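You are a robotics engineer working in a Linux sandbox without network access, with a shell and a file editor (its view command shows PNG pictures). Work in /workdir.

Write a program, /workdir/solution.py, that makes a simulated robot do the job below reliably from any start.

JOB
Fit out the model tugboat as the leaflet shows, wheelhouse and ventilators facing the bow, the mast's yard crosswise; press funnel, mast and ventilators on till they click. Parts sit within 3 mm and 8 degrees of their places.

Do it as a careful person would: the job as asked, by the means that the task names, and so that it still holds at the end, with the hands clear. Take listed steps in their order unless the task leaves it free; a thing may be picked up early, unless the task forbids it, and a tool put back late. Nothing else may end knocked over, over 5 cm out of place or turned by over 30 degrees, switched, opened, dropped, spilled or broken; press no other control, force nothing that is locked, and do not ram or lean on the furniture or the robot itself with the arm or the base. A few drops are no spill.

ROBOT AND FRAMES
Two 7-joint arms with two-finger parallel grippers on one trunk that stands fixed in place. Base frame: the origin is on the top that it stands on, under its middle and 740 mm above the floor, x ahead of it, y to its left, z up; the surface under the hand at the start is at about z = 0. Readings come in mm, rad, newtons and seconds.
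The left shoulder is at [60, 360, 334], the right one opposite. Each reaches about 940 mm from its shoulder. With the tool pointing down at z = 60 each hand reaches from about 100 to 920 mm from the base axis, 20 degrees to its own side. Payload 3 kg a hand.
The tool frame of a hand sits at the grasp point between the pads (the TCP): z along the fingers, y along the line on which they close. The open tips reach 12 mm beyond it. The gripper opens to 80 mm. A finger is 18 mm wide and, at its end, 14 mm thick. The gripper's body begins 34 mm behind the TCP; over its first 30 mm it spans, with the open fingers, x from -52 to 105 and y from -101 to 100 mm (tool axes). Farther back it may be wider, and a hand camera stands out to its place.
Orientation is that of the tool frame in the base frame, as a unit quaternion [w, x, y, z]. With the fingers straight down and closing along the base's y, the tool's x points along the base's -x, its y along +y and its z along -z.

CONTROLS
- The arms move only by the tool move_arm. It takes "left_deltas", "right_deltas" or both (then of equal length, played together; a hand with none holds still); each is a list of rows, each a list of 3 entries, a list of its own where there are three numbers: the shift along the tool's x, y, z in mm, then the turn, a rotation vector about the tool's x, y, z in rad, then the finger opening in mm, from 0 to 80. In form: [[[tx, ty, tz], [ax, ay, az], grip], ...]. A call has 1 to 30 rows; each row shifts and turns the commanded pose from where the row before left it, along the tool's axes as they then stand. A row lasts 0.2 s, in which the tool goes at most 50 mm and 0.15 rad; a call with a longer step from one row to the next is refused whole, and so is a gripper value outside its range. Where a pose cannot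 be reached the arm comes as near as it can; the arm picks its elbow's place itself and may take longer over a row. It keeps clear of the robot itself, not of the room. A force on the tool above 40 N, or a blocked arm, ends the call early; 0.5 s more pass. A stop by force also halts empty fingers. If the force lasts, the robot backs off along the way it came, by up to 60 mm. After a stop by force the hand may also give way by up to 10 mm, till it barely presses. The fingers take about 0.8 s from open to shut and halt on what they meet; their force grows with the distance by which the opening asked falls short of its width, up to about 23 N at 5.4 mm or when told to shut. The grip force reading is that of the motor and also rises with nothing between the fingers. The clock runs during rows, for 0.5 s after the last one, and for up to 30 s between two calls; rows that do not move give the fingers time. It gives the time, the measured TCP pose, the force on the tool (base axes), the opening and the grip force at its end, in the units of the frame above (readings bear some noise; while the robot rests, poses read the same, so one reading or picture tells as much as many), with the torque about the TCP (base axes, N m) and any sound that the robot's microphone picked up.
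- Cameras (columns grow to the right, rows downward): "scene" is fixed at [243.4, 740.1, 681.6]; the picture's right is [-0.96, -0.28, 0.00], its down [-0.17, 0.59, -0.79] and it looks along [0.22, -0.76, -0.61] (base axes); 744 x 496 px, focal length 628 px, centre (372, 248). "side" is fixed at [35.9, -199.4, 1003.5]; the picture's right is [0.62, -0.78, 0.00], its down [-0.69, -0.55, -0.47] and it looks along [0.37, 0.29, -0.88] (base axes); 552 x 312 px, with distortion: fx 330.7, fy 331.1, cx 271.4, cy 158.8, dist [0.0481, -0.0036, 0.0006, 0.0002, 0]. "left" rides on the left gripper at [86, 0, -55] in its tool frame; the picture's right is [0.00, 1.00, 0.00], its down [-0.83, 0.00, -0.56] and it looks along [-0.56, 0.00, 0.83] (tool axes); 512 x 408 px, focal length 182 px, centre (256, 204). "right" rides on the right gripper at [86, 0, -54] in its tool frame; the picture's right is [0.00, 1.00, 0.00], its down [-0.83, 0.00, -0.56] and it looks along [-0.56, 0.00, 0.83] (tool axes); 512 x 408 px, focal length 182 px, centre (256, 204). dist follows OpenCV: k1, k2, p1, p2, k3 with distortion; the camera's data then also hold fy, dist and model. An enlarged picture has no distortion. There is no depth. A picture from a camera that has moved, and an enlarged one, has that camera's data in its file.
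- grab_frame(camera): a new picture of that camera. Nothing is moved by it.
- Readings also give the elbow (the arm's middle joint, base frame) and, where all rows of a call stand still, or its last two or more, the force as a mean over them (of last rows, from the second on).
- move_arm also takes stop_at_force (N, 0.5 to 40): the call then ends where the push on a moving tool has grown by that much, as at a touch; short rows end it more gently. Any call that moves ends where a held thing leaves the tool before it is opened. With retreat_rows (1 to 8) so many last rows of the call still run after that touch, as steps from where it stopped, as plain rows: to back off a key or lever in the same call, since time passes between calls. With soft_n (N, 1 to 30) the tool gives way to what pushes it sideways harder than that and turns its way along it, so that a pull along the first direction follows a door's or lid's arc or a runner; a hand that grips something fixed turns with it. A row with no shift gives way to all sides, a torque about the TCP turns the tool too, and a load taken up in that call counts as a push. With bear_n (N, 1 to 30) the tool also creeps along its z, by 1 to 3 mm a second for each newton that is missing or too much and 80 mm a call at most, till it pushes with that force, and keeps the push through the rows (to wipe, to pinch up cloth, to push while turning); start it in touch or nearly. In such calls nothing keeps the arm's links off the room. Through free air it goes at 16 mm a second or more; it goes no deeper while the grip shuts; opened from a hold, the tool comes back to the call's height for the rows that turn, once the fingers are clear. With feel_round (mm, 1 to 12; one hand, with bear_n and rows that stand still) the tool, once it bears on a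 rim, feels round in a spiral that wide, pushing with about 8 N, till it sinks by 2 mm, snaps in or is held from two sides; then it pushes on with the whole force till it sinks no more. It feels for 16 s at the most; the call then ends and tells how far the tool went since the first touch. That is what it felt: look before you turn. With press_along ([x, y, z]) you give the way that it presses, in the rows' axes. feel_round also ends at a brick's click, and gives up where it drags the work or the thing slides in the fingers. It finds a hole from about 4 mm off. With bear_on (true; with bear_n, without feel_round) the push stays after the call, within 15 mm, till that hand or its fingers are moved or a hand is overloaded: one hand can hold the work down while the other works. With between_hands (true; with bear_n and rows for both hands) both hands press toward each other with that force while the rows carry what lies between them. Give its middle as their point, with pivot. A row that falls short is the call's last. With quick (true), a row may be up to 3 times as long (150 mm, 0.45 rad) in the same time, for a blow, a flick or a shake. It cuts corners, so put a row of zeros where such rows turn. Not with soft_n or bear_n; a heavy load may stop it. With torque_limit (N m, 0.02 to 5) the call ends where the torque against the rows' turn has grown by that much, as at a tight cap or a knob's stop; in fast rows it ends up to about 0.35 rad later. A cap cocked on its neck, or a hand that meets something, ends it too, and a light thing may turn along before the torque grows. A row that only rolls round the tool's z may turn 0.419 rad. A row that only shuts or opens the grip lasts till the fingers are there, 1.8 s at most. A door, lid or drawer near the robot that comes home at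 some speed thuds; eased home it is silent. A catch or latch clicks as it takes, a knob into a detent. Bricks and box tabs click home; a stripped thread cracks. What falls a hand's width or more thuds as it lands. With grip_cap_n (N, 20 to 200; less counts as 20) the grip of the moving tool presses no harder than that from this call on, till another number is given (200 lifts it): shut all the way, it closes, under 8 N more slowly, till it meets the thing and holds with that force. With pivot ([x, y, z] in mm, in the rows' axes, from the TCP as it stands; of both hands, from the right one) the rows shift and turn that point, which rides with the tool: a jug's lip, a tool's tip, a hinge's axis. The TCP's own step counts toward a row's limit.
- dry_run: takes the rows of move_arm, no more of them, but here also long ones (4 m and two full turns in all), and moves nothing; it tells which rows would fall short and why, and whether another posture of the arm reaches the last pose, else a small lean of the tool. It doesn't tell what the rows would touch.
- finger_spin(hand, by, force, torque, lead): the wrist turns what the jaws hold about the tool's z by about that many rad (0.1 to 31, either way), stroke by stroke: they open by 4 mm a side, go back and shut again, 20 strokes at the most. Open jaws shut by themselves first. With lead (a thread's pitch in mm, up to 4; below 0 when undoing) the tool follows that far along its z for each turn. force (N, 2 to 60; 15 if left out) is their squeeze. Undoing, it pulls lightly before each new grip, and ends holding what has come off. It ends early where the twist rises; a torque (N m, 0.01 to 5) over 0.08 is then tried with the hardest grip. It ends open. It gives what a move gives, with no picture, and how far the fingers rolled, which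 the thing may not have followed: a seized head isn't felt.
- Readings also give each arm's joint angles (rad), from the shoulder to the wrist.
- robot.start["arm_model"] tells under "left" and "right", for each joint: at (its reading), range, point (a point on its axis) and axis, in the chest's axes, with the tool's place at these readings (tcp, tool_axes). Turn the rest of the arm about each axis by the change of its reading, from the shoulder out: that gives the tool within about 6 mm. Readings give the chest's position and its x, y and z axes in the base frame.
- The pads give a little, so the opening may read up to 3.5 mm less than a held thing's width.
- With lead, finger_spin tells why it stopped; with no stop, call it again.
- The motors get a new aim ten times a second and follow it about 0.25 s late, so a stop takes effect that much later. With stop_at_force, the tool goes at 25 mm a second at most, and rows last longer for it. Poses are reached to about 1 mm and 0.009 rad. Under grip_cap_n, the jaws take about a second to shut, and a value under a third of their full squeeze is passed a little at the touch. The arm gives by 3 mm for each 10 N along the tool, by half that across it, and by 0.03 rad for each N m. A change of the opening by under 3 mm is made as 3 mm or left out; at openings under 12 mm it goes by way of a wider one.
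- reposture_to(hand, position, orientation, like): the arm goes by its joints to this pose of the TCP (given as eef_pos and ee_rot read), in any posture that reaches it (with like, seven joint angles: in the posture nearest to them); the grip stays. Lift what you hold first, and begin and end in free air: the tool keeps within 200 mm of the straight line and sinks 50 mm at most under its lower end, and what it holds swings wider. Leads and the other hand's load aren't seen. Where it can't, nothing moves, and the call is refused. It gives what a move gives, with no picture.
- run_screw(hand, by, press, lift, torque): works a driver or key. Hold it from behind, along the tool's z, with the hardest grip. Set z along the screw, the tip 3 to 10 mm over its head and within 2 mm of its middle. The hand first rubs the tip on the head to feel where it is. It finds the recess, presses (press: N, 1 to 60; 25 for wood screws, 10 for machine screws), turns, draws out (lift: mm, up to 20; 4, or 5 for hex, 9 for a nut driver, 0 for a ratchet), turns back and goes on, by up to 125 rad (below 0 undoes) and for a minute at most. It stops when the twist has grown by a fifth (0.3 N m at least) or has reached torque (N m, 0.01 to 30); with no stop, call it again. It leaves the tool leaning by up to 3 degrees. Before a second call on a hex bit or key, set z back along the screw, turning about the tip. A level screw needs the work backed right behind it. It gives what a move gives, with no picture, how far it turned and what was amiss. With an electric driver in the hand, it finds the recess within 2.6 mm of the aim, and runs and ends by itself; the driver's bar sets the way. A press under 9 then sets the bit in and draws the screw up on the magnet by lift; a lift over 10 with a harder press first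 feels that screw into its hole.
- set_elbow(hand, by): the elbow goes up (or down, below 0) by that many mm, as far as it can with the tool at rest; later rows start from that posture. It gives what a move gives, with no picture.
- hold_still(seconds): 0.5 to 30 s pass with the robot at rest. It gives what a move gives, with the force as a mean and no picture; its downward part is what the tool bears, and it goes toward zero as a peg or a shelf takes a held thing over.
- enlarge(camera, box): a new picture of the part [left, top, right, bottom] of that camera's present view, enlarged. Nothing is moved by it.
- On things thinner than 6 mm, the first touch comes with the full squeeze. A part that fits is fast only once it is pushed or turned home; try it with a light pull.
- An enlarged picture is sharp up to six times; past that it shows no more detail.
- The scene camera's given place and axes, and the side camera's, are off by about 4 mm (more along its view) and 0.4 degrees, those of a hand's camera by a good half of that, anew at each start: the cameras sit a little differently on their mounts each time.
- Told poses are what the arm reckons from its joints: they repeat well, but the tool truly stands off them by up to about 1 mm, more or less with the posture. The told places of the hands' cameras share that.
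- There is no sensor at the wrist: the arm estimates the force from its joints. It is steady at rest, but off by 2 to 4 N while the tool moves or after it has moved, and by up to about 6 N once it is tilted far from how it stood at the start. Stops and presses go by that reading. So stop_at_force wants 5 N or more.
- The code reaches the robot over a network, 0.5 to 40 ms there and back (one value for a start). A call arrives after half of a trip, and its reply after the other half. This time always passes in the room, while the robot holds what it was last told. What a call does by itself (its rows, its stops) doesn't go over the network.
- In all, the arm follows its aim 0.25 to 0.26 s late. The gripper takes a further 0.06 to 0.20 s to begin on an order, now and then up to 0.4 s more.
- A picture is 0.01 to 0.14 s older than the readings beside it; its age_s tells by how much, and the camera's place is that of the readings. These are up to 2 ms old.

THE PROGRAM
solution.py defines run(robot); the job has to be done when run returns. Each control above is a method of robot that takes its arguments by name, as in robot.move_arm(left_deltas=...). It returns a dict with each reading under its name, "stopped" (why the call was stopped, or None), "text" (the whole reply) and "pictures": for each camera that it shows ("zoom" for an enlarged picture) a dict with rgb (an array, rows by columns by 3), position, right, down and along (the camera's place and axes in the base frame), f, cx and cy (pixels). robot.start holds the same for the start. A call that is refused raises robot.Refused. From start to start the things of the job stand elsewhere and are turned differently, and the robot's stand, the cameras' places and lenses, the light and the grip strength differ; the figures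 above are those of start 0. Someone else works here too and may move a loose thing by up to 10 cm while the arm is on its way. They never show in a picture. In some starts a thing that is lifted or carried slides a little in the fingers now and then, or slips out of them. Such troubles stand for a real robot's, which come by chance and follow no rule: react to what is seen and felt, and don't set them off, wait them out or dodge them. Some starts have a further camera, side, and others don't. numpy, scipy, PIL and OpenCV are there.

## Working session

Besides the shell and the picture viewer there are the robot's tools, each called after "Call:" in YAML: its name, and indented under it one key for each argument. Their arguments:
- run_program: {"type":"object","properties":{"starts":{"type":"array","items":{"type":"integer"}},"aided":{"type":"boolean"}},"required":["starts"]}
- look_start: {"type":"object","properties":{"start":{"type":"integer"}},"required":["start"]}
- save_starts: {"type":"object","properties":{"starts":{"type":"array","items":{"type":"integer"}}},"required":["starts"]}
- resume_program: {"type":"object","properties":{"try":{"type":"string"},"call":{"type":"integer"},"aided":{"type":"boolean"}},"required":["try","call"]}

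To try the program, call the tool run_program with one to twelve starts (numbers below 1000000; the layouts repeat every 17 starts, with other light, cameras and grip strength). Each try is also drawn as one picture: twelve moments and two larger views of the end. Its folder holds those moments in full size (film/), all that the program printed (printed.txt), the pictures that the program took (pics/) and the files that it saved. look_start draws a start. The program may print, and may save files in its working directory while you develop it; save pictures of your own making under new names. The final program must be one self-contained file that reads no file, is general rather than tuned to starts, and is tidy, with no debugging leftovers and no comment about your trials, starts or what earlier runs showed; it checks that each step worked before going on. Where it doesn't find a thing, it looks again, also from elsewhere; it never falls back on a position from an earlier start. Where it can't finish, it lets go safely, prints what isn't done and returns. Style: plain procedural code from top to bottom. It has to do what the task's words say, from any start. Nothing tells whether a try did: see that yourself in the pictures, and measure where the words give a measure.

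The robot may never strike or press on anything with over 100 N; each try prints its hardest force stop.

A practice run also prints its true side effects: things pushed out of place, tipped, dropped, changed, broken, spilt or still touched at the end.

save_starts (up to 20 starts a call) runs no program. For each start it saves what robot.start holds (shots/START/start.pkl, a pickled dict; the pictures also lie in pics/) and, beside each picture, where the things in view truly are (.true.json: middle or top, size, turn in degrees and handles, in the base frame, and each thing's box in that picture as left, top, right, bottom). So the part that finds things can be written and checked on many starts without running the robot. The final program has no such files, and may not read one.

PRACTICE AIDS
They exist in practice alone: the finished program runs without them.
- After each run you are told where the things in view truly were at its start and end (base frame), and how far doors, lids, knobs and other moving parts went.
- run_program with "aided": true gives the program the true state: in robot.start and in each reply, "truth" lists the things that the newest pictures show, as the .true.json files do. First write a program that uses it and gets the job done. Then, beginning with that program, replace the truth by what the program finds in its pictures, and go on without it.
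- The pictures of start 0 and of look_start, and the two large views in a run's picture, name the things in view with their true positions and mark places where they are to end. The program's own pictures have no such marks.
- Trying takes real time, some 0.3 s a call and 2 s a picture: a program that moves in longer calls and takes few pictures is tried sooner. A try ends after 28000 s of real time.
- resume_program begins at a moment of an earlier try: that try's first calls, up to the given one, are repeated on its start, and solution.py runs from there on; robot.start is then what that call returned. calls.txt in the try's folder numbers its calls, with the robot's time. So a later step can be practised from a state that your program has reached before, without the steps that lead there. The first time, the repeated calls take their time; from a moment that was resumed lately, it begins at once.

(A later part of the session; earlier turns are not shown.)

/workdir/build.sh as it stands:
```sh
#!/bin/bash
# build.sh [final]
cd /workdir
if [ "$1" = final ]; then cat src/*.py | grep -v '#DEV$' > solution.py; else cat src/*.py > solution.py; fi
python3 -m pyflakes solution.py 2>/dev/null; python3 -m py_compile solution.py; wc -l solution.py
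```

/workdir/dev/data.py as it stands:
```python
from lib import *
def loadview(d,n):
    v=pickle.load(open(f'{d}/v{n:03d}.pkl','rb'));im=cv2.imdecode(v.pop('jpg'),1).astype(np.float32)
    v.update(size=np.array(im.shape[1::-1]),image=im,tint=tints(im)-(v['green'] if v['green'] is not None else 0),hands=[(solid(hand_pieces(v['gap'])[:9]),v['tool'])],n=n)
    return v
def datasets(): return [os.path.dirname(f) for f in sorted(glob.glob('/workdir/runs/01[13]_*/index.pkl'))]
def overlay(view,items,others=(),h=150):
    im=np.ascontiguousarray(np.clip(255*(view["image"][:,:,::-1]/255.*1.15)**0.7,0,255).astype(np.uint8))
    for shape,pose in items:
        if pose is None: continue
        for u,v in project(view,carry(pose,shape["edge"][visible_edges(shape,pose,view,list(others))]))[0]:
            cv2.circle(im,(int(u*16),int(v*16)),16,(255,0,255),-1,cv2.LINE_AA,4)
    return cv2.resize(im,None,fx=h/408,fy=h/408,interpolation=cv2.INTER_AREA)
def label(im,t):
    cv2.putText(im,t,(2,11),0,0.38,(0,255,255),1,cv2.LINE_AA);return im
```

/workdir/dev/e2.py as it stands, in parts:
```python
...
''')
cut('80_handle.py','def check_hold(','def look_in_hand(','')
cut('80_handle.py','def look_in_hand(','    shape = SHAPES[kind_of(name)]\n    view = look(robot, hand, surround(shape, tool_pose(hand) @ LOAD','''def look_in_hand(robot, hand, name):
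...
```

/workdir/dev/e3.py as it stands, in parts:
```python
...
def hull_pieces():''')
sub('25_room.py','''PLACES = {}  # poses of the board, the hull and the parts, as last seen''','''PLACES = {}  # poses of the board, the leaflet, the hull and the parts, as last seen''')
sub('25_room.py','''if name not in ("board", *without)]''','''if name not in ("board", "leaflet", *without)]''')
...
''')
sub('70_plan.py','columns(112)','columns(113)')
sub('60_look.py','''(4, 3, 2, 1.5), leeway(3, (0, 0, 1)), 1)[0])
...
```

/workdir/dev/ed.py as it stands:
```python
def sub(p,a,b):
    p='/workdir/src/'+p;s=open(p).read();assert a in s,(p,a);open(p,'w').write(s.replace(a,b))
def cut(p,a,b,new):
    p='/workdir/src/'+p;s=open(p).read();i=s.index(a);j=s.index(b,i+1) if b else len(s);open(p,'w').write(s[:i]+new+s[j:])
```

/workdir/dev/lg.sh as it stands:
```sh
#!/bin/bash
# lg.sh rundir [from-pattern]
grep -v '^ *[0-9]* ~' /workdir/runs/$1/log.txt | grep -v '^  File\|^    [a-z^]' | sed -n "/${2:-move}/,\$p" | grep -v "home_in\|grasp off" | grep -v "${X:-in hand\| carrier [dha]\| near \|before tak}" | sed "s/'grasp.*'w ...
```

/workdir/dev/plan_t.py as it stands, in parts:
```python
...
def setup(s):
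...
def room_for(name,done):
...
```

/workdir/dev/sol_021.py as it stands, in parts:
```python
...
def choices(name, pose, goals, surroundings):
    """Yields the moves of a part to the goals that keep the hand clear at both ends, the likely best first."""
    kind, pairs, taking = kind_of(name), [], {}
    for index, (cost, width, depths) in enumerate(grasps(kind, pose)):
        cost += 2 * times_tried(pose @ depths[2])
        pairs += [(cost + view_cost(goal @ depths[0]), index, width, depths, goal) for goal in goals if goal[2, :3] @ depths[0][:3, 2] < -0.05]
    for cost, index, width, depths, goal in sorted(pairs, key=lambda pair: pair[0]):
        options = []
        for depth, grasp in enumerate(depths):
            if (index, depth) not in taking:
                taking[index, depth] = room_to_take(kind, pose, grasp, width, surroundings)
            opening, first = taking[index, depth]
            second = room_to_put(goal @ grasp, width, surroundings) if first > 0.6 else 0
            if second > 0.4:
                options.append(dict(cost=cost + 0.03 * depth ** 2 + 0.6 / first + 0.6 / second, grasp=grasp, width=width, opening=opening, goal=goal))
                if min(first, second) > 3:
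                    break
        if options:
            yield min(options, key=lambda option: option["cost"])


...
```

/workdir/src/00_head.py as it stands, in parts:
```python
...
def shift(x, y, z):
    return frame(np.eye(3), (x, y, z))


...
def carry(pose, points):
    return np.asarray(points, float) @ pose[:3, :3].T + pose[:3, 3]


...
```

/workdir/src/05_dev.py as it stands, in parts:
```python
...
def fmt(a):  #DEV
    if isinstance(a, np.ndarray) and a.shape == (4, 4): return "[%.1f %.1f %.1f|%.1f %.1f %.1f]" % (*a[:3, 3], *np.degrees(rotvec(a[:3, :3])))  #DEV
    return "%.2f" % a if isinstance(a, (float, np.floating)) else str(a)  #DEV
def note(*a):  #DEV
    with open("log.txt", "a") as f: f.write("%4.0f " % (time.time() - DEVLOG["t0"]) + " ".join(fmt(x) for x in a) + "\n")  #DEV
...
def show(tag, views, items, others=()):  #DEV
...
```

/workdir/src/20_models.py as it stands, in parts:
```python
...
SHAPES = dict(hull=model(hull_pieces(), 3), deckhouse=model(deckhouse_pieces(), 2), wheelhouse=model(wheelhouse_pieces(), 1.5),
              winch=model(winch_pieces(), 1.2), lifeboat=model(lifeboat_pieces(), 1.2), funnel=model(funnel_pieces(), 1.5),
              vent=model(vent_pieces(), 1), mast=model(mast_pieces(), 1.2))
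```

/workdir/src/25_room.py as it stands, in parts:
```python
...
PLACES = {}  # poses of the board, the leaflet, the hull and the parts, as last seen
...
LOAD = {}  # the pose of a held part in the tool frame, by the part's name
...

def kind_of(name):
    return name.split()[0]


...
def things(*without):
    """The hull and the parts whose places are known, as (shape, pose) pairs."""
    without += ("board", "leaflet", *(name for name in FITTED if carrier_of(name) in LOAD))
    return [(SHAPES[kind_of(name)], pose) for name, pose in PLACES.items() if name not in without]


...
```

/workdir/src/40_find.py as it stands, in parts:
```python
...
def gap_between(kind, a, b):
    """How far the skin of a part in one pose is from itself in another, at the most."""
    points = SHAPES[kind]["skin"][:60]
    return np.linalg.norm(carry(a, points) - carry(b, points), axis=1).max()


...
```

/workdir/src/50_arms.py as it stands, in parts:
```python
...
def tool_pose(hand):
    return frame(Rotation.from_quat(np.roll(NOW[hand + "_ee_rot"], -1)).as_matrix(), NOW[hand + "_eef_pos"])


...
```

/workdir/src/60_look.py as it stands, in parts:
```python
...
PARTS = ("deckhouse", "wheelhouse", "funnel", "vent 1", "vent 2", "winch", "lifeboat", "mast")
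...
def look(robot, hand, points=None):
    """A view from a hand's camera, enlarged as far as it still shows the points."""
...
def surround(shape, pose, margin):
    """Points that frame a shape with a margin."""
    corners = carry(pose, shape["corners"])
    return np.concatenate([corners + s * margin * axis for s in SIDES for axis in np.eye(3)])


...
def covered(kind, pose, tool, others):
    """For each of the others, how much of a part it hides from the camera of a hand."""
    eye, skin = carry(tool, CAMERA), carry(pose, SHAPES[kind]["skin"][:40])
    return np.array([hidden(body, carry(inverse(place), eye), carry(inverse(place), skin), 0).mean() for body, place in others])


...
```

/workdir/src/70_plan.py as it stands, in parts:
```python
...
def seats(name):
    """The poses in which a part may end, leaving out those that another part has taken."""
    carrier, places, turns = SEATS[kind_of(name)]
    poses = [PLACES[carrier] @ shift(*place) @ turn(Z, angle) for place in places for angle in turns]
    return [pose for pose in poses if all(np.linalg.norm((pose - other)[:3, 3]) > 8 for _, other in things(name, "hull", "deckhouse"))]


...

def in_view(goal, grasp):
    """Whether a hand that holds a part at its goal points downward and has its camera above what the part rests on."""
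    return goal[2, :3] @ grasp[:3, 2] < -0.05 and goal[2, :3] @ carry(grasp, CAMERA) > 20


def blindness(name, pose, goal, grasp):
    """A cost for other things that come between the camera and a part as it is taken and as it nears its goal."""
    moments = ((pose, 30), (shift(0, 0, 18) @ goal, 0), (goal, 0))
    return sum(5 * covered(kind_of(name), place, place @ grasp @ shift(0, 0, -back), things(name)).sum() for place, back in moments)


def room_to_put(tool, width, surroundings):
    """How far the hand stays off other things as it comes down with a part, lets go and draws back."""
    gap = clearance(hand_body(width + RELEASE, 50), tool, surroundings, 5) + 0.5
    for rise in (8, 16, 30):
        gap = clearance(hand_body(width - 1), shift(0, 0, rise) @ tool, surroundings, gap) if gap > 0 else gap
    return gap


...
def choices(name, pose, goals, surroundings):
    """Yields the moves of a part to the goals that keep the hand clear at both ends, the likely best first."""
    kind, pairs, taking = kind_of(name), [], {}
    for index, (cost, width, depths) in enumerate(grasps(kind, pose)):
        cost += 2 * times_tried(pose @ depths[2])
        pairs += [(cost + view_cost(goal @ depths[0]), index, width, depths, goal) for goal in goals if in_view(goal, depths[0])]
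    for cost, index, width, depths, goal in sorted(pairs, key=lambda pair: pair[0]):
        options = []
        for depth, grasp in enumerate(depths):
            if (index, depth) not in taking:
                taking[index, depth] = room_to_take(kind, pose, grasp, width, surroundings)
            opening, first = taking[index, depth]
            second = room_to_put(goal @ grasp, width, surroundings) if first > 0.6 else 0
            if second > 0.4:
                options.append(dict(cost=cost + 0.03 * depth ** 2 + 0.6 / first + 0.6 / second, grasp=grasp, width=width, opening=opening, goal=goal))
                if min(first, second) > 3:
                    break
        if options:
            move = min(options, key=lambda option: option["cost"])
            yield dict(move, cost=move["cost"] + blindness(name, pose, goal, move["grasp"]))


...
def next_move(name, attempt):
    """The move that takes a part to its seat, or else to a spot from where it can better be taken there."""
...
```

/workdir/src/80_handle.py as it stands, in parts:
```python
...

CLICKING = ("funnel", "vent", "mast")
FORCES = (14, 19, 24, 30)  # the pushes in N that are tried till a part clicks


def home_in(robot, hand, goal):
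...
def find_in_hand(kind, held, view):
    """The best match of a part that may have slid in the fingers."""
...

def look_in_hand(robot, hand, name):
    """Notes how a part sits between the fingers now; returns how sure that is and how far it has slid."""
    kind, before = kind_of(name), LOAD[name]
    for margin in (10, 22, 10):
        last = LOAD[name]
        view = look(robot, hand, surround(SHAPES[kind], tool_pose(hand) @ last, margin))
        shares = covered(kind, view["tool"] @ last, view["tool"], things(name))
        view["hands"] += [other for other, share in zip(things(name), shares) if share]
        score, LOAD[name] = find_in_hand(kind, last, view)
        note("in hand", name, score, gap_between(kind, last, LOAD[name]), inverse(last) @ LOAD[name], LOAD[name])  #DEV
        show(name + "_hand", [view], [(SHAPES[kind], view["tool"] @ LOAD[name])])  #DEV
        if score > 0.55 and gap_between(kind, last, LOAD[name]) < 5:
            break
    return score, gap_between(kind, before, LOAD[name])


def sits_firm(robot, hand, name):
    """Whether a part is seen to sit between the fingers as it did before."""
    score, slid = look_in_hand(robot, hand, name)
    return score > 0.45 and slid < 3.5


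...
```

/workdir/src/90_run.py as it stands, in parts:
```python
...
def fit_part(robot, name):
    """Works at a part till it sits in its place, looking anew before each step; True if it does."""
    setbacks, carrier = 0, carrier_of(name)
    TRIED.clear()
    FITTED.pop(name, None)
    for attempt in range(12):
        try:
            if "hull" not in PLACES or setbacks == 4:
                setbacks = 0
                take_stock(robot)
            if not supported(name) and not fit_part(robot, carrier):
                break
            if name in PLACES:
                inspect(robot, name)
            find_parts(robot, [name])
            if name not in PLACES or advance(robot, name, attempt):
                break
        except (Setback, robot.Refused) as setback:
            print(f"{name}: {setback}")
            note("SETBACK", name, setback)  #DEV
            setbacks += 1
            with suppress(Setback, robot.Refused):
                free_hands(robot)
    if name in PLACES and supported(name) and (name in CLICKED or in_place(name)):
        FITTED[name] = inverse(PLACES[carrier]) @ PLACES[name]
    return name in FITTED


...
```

```bash
cd /workdir/dev; export OMP_NUM_THREADS=1 OPENBLAS_NUM_THREADS=1; python3 - <<'E'
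from ed import *
cut('70_plan.py','def in_view(','def blindness(','')
sub('70_plan.py','if in_view(goal, depths[0])]','if goal[2, :3] @ depths[0][:3, 2] < -0.05]')
cut('70_plan.py','def blindness(','def room_to_put(','''def blindness(name, pose, goal, grasp):
    """A cost for other things that come between the camera and a part as it is taken and as it nears its goal."""
    kind = kind_of(name)
    moments = ((pose, 30, 5), (shift(0, 0, 18) @ goal, 0, 5), (goal, 0, 8 if kind in CLICKING else 1))
    return sum(weight * covered(kind, place, place @ grasp @ shift(0, 0, -back), things(name)).sum() for place, back, weight in moments)


''')
sub('80_handle.py','CLICKING = ("funnel", "vent", "mast")\n','')
sub('25_room.py','''

def kind_of(name):''','''CLICKING = ("funnel", "vent", "mast")


def kind_of(name):''')
cut('80_handle.py','def look_in_hand(','def sits_firm(','''def look_in_hand(robot, hand, name):
    """Notes how a part sits between the fingers now, unless the boat hides it; returns how sure that is and how far it has slid."""
    kind, before = kind_of(name), LOAD[name]
    shares = covered(kind, tool_pose(hand) @ before, tool_pose(hand), things(name))
    if shares.sum() > 0.6:
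        note("in hand hidden", shares)  #DEV
        return 1, 0
    for margin in (10, 22, 10):
        last = LOAD[name]
        view = look(robot, hand, surround(SHAPES[kind], tool_pose(hand) @ last, margin))
        view["hands"] += [other for other, share in zip(things(name), shares) if share]
        score, LOAD[name] = find_in_hand(kind, last, view)
        note("in hand", name, score, gap_between(kind, last, LOAD[name]), inverse(last) @ LOAD[name], LOAD[name])  #DEV
        show(name + "_hand", [view], [(SHAPES[kind], view["tool"] @ LOAD[name])])  #DEV
        if score > 0.55 and gap_between(kind, last, LOAD[name]) < 5:
            break
    return score, gap_between(kind, before, LOAD[name])


''')
E
cat > occ_t.py <<'E'
from data import *
for run,name,ns in (('022_start10','winch',(200,202,204,213)),('022_start6','vent 2',(110,112,113,121,123,124)),('022_start1','vent 1',None)):
    d='/workdir/runs/'+run
    if ns is None: ns=[int(os.path.basename(f)[1:4]) for f in sorted(glob.glob(d+'/s*vent1_hand*'))][6:10]
    last=None
    for n in ns:
        v=loadview(d,n);PLACES.clear();PLACES.update(v['places']);held=v['load'][name];k=kind_of(name)
        if name=='vent 2': last=held if last is None else last;held=last
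        sh=covered(k,v['tool']@held,v['tool'],things(name));v['hands']+=[o for o,s in zip(things(name),sh) if s]
        sc,p=find_in_hand(k,held,v);print(run,n,'cov %.2f score %.2f gap %.1f'%(sh.sum(),sc,gap_between(k,held,p)),fmt(inverse(held)@p))
E
python3 occ_t.py; timeout 400 python3 plan_t.py 5 10 16 2 7 13
```

```text
022_start10 200 cov 0.00 score 0.85 gap 0.9 [-0.6 0.1 -0.1|-0.1 1.0 -0.9]
022_start10 202 cov 0.23 score 0.84 gap 0.3 [-0.2 0.0 0.1|0.0 0.6 -0.2]
022_start10 204 cov 1.00 score 0.00 gap 0.0 [0.0 0.0 -0.0|0.0 -0.0 0.0]
022_start10 213 cov 1.00 score 0.00 gap 0.0 [0.0 0.0 -0.0|0.0 -0.0 -0.0]
022_start6 110 cov 0.00 score 0.79 gap 0.2 [-0.2 0.0 0.0|0.1 0.3 0.5]
022_start6 112 cov 0.05 score 0.69 gap 0.2 [-0.1 0.0 -0.0|0.2 0.1 0.8]
022_start6 113 cov 0.05 score 0.67 gap 0.2 [-0.1 0.0 -0.0|0.2 0.2 0.9]
022_start6 121 cov 0.10 score 0.71 gap 0.3 [-0.3 0.0 -0.1|0.3 0.4 0.7]
022_start6 123 cov 0.12 score 0.67 gap 0.3 [-0.2 0.1 0.1|0.3 0.6 0.9]
022_start6 124 cov 0.12 score 0.64 gap 0.5 [-0.4 -0.0 -0.2|0.3 0.6 0.9]
022_start1 110 cov 0.70 score 0.82 gap 3.5 [-1.5 -0.2 -2.0|1.1 -1.8 -0.2]
022_start1 111 cov 0.70 score 0.79 gap 0.2 [0.1 -0.0 -0.1|-0.1 -0.3 -0.8]
022_start1 112 cov 0.00 score 0.72 gap 0.8 [-0.6 -0.1 -0.1|0.1 0.9 1.8]
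022_start1 114 cov 0.00 score 0.73 gap 0.2 [-0.1 0.1 0.0|0.3 0.2 0.3]
5: de r5> l1; wh l1; fu r1> l3; ve r3; ve r4; wi l2> l1; li r7> l2; ma push25 push21 push21 push22 push22 r10> FAIL
10: de r1; wh l1; fu r1> l2; ve r3; ve r3; wi r1> l6; li l1; ma l3> l3
16: de l2; wh l1; fu r4; ve r4; ve r1> r3; wi r1> r1> r8; li l1; ma l4
2: de l1; wh l1; fu r4; ve push10 r3> l3; ve r3> r3; wi l3> l1; li l3; ma l2> r4
7: de r1; wh r1; fu r2; ve r3; ve r3; wi l4> l1; li l3; ma l2> r4
13: de r1; wh l0; fu r1> r3; ve r2> l4; ve r4; wi l3> l1; li l2; ma l1> l4
```

```bash
cd /workdir/dev; export OMP_NUM_THREADS=1 OPENBLAS_NUM_THREADS=1; W=130 ./lg.sh 020_start5 "move mast" | grep "move\|push\|inspect\|SETB" | head; cat > /tmp/t5.py <<'E'
import sys;sys.path.insert(0,'/workdir/dev')
from plan_t import *
setup(5)
for n in PARTS[:-1]: PLACES[n]=seats(n)[0]
print(PLACES['board'][:3,3],PLACES['leaflet'][:3,3])
for it in range(8):
    p=PLACES['mast'];print(carry(p,[(0,0,0),(0,0,120)]).round().tolist(),end=' ')
    m=next_move('mast',it)
    if not m: print(room_for('mast',PARTS[:-1]));continue
    print(m['hand'],m['cost'],m['final']);PLACES['mast']=m['goal']
    if m['final']: break
E
python3 /tmp/t5.py
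```

```text
1303 move mast None
1357 push mast [226.3 -392.3 22.2|-0.0 -140.0 -0.0] [ 38.5  -66.68   0.  ] 2.09
1379 inspect mast 0.19 [235.2 -437.9 14.0|2.8 87.8 3.4]
1427 inspect mast 0.76 [241.5 -441.7 16.9|-74.6 -67.0 -68.3]
1430 move mast None
1482 push mast [229.4 -396.1 22.2|-0.0 -140.0 -0.0] [ 23.5 -40.7   0. ] 2.09
1503 inspect mast 0.71 [244.9 -445.7 16.2|-74.2 -66.3 -67.2]
1507 move mast None
1552 push mast [215.5 -332.2 22.5|-177.3 0.0 31.3] [ 23.5 -40.7   0. ] 1.23
1563 inspect mast 0.10 [300.7 -443.0 9.8|-114.6 -4.5 118.2]
[ 305. -159.    0.] [ 479. -159.    0.]
[[236.0, -438.0, 17.0], [243.0, -318.0, 12.0]]  push25
[[298.0, -470.0, 17.0], [209.0, -391.0, 12.0]]  push21
[[297.0, -443.0, 17.0], [192.0, -384.0, 12.0]]  push21
[[272.0, -455.0, 17.0], [189.0, -369.0, 12.0]]  push22
[[249.0, -474.0, 17.0], [200.0, -364.0, 12.0]]  push22
[[270.0, -457.0, 17.0], [183.0, -375.0, 12.0]] right 9.528580308849358 False
[[211.0, 32.0, 17.0], [221.0, -88.0, 11.0]] left 3.076896417975073 True
```

```bash
cd /workdir; sed -i 's/for attempt in range(12):/for attempt in range(15):/' src/90_run.py; ./build.sh; python3 dev/lint.py | grep -v "unused local"; cp solution.py dev/sol_024.py
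```

```text
1935 solution.py
unused {'run', 'resting'}
```

Call:
run_program:
  starts: [31,32,50,44,45,40]

```text
start 31: the program ran to its end; ended at 1202 s after 807 calls; force stops 0; side effects: none; picture: runs/024_start31/film.png
truly, at the start (base frame, mm): deckhouse middle [232.0, 69.0, 27.0], turned 116.0 degrees; wheelhouse middle [196.0, -65.0, 34.0], turned -121.0 degrees; towing winch middle [258.0, -200.0, 24.0], turned -156.0 degrees; lifeboat middle [185.0, -220.0, 23.0], turned 36.0 degrees; funnel middle [379.0, 198.0, 23.0], turned -135.0 degrees; cowl ventilator middle [429.0, 161.0, 16.0], turned 76.0 degrees; cowl ventilator middle [297.0, 234.0, 7.0], turned 51.0 degrees; mast middle [449.0, -318.0, 12.0], turned -43.0 degrees; tugboat leaflet middle [575.0, -59.0, 133.0], turned -90.0 degrees; tugboat hull middle [360.0, -59.0, 47.0], turned -90.0 degrees; green project board middle [305.0, -59.0, 9.0], turned -90.0 degrees
truly, at the end (base frame, mm): deckhouse middle [360.0, -49.0, 93.0], turned -90.0 degrees; wheelhouse middle [361.0, -5.0, 126.0], turned -90.0 degrees; towing winch middle [360.0, -139.0, 90.0], turned 90.0 degrees; lifeboat middle [360.0, -181.0, 89.0], turned -90.0 degrees; funnel middle [360.0, -57.0, 135.0], turned -97.0 degrees; cowl ventilator middle [376.0, -97.0, 120.0], turned -90.0 degrees; cowl ventilator middle [346.0, -97.0, 120.0], turned -89.0 degrees; mast middle [360.0, 47.0, 135.0], turned 90.0 degrees
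vent 2: the fingers met something
vent 2: the fingers met something
vent 2: it is no longer there
vent 2: the fingers met something
vent 2: the fingers met something
The tugboat is fitted out.

start 32: the program ran to its end; ended at 1818 s after 1225 calls; force stops 0; side effects: none; picture: runs/024_start32/film.png
truly, at the start (base frame, mm): deckhouse middle [219.0, 68.0, 27.0], turned 9.0 degrees; wheelhouse middle [265.0, -39.0, 34.0], turned -89.0 degrees; towing winch middle [152.0, -169.0, 21.0], turned 123.0 degrees; lifeboat middle [224.0, -116.0, 23.0], turned 98.0 degrees; funnel middle [377.0, 225.0, 23.0], turned -11.0 degrees; cowl ventilator middle [235.0, 134.0, 16.0], turned 130.0 degrees; cowl ventilator middle [209.0, 182.0, 16.0], turned -55.0 degrees; mast middle [359.0, -242.0, 14.0], turned 34.0 degrees; tugboat leaflet middle [569.0, 55.0, 133.0], turned -90.0 degrees; tugboat hull middle [360.0, -9.0, 47.0], turned -90.0 degrees
truly, at the end (base frame, mm): deckhouse middle [360.0, 1.0, 93.0], turned -90.0 degrees; wheelhouse middle [360.0, 44.0, 126.0], turned -90.0 degrees; towing winch middle [360.0, -89.0, 90.0], turned -90.0 degrees; lifeboat middle [360.0, -131.0, 89.0], turned -90.0 degrees; funnel middle [360.0, -7.0, 135.0], turned -82.0 degrees; cowl ventilator middle [345.0, -48.0, 120.0], turned -90.0 degrees; cowl ventilator middle [375.0, -48.0, 120.0], turned -90.0 degrees; mast middle [360.0, 97.0, 135.0], turned 90.0 degrees
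wheelhouse: it is no longer there
vent 1: no arm gets there
vent 1: no arm gets there
vent 1: no arm gets there
vent 1: no arm gets there
vent 2: it has left the fingers
The tugboat is fitted out.

start 50: the program ran to its end; ended at 994 s after 719 calls; force stops 1, the hardest at 40 N; side effects: none; picture: runs/024_start50/film.png
truly, at the start (base frame, mm): deckhouse middle [209.0, 145.0, 26.0], turned 132.0 degrees; wheelhouse middle [412.0, -184.0, 34.0], turned 32.0 degrees; towing winch middle [179.0, 55.0, 11.0], turned -24.0 degrees; lifeboat middle [304.0, -188.0, 23.0], turned 177.0 degrees; funnel middle [258.0, 294.0, 23.0], turned -32.0 degrees; cowl ventilator middle [303.0, 262.0, 16.0], turned 21.0 degrees; cowl ventilator middle [404.0, 284.0, 16.0], turned 22.0 degrees; mast middle [475.0, -239.0, 12.0], turned -158.0 degrees; tugboat leaflet middle [630.0, 71.0, 133.0], turned -89.0 degrees; tugboat hull middle [410.0, 41.0, 47.0], turned -90.0 degrees; green project board middle [355.0, 41.0, 9.0], turned -90.0 degrees
truly, at the end (base frame, mm): deckhouse middle [411.0, 51.0, 93.0], turned -90.0 degrees; wheelhouse middle [411.0, 94.0, 126.0], turned -90.0 degrees; towing winch middle [411.0, -39.0, 90.0], turned 90.0 degrees; lifeboat middle [411.0, -82.0, 89.0], turned -90.0 degrees; funnel middle [411.0, 43.0, 135.0], turned -66.0 degrees; cowl ventilator middle [396.0, 3.0, 120.0], turned -90.0 degrees; cowl ventilator middle [426.0, 3.0, 120.0], turned -92.0 degrees; mast middle [410.0, 147.0, 135.0], turned 90.0 degrees
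The tugboat is fitted out.

start 44: the program ran to its end; ended at 798 s after 604 calls; force stops 0; side effects: none; picture: runs/024_start44/film.png
truly, at the start (base frame, mm): deckhouse middle [258.0, 117.0, 27.0], turned -51.0 degrees; wheelhouse middle [298.0, -89.0, 34.0], turned 109.0 degrees; towing winch middle [534.0, -255.0, 11.0], turned 23.0 degrees; lifeboat middle [256.0, -188.0, 23.0], turned -97.0 degrees; funnel middle [407.0, 220.0, 23.0], turned -66.0 degrees; cowl ventilator middle [473.0, 242.0, 16.0], turned -5.0 degrees; cowl ventilator middle [303.0, 256.0, 16.0], turned 123.0 degrees; mast middle [210.0, -99.0, 11.0], turned 177.0 degrees; tugboat leaflet middle [619.0, 33.0, 133.0], turned -87.0 degrees; tugboat hull middle [410.0, -9.0, 47.0], turned -90.0 degrees
truly, at the end (base frame, mm): deckhouse middle [411.0, 1.0, 93.0], turned -90.0 degrees; wheelhouse middle [410.0, 44.0, 126.0], turned -90.0 degrees; towing winch middle [411.0, -89.0, 90.0], turned -90.0 degrees; lifeboat middle [411.0, -131.0, 89.0], turned -90.0 degrees; funnel middle [411.0, -7.0, 135.0], turned -152.0 degrees; cowl ventilator middle [426.0, -47.0, 120.0], turned -90.0 degrees; cowl ventilator middle [396.0, -47.0, 120.0], turned -90.0 degrees; mast middle [410.0, 97.0, 135.0], turned 90.0 degrees
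The tugboat is fitted out.

start 45: the program ran to its end; ended at 1060 s after 765 calls; force stops 0; side effects: none; picture: runs/024_start45/film.png
truly, at the start (base frame, mm): deckhouse middle [245.0, 50.0, 27.0], turned 162.0 degrees; wheelhouse middle [328.0, 217.0, 34.0], turned 94.0 degrees; towing winch middle [239.0, -239.0, 24.0], turned -39.0 degrees; lifeboat middle [287.0, -125.0, 23.0], turned 109.0 degrees; funnel middle [254.0, 158.0, 23.0], turned -80.0 degrees; cowl ventilator middle [460.0, 273.0, 12.0], turned 117.0 degrees; cowl ventilator middle [200.0, 193.0, 11.0], turned -180.0 degrees; mast middle [201.0, -154.0, 10.0], turned -168.0 degrees; tugboat leaflet middle [615.0, -15.0, 133.0], turned -89.0 degrees; tugboat hull middle [410.0, -9.0, 47.0], turned -90.0 degrees; green project board middle [355.0, -9.0, 9.0], turned -90.0 degrees
truly, at the end (base frame, mm): deckhouse middle [410.0, 1.0, 93.0], turned -90.0 degrees; wheelhouse middle [410.0, 45.0, 126.0], turned -90.0 degrees; towing winch middle [411.0, -89.0, 90.0], turned -90.0 degrees; lifeboat middle [410.0, -131.0, 89.0], turned -91.0 degrees; funnel middle [410.0, -7.0, 135.0], turned -72.0 degrees; cowl ventilator middle [395.0, -47.0, 120.0], turned -90.0 degrees; cowl ventilator middle [425.0, -47.0, 120.0], turned -90.0 degrees; mast middle [410.0, 97.0, 135.0], turned -90.0 degrees
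deckhouse: it has left the fingers
mast: the fingers met something
mast: it has slid too far in the fingers
mast: it has slid too far in the fingers
The tugboat is fitted out.

start 40: the program ran to its end; ended at 1057 s after 700 calls; force stops 0; side effects: none; picture: runs/024_start40/film.png
truly, at the start (base frame, mm): deckhouse middle [247.0, 72.0, 27.0], turned -179.0 degrees; wheelhouse middle [312.0, -71.0, 34.0], turned 83.0 degrees; towing winch middle [243.0, -233.0, 24.0], turned 111.0 degrees; lifeboat middle [197.0, -171.0, 10.0], turned 172.0 degrees; funnel middle [314.0, 173.0, 23.0], turned -52.0 degrees; cowl ventilator middle [518.0, 292.0, 7.0], turned -113.0 degrees; cowl ventilator middle [279.0, 276.0, 12.0], turned 90.0 degrees; mast middle [474.0, -268.0, 13.0], turned -97.0 degrees; tugboat leaflet middle [624.0, 5.0, 133.0], turned -91.0 degrees; tugboat hull middle [410.0, -9.0, 47.0], turned -90.0 degrees; green project board middle [355.0, -9.0, 9.0], turned -90.0 degrees
truly, at the end (base frame, mm): deckhouse middle [410.0, 1.0, 93.0], turned -90.0 degrees; wheelhouse middle [410.0, 44.0, 126.0], turned -90.0 degrees; towing winch middle [410.0, -89.0, 90.0], turned 90.0 degrees; lifeboat middle [410.0, -131.0, 89.0], turned -90.0 degrees; funnel middle [410.0, -7.0, 135.0], turned -68.0 degrees; cowl ventilator middle [395.0, -48.0, 120.0], turned -90.0 degrees; cowl ventilator middle [425.0, -48.0, 120.0], turned -90.0 degrees; mast middle [410.0, 97.0, 135.0], turned 90.0 degrees
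winch: it is no longer there
The tugboat is fitted out.
```

```bash
cd /workdir; ls; ls dev; wc -l src/*.py; cat build.sh
```

```text
__pycache__
build.sh
dev
pics
runs
shots
solution.py
src
start0
ba.py
base.py
cal1.py
cal_f.py
cal_t.py
cand.py
cands.pkl
chain.py
close.pkl
close.py
data.py
db.py
det.py
dims.py
drag_t.py
e1.py
e2.py
e3.py
ed.py
ev.py
feat.pkl
feat.py
grid.py
hand_t.pkl
hand_t.py
ik_why.py
kin0.py
land.py
leaf.py
leaf2.py
leaf3.py
lg.sh
lib.py
lint.py
m.py
mkres.py
mock.py
mont.py
mounts.pkl
occ_t.py
ortho.py
plan_t.py
pos.py
poses.pkl
poses2.py
poses_old.pkl
ref.py
resume.pkl
ring_t.py
run_ba.py
slides.py
slips.py
sm.sh
sol_020.py
sol_021.py
sol_024.py
t1.py
t2.py
t3.py
t4.py
t5.py
t6.py
t7.py
t8.py
t9.py
top.py
vt.py
vt2.py
why.py
    69 src/00_head.py
    39 src/05_dev.py
    76 src/10_solid.py
   117 src/20_models.py
   100 src/25_room.py
   120 src/30_fit.py
   264 src/40_find.py
   122 src/50_arms.py
   160 src/55_move.py
   246 src/60_look.py
   216 src/70_plan.py
   295 src/80_handle.py
   111 src/90_run.py
  1935 total
#!/bin/bash
# build.sh [final]
cd /workdir
if [ "$1" = final ]; then cat src/*.py | grep -v '#DEV$' > solution.py; else cat src/*.py > solution.py; fi
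python3 -m pyflakes solution.py 2>/dev/null; python3 -m py_compile solution.py; wc -l solution.py
```

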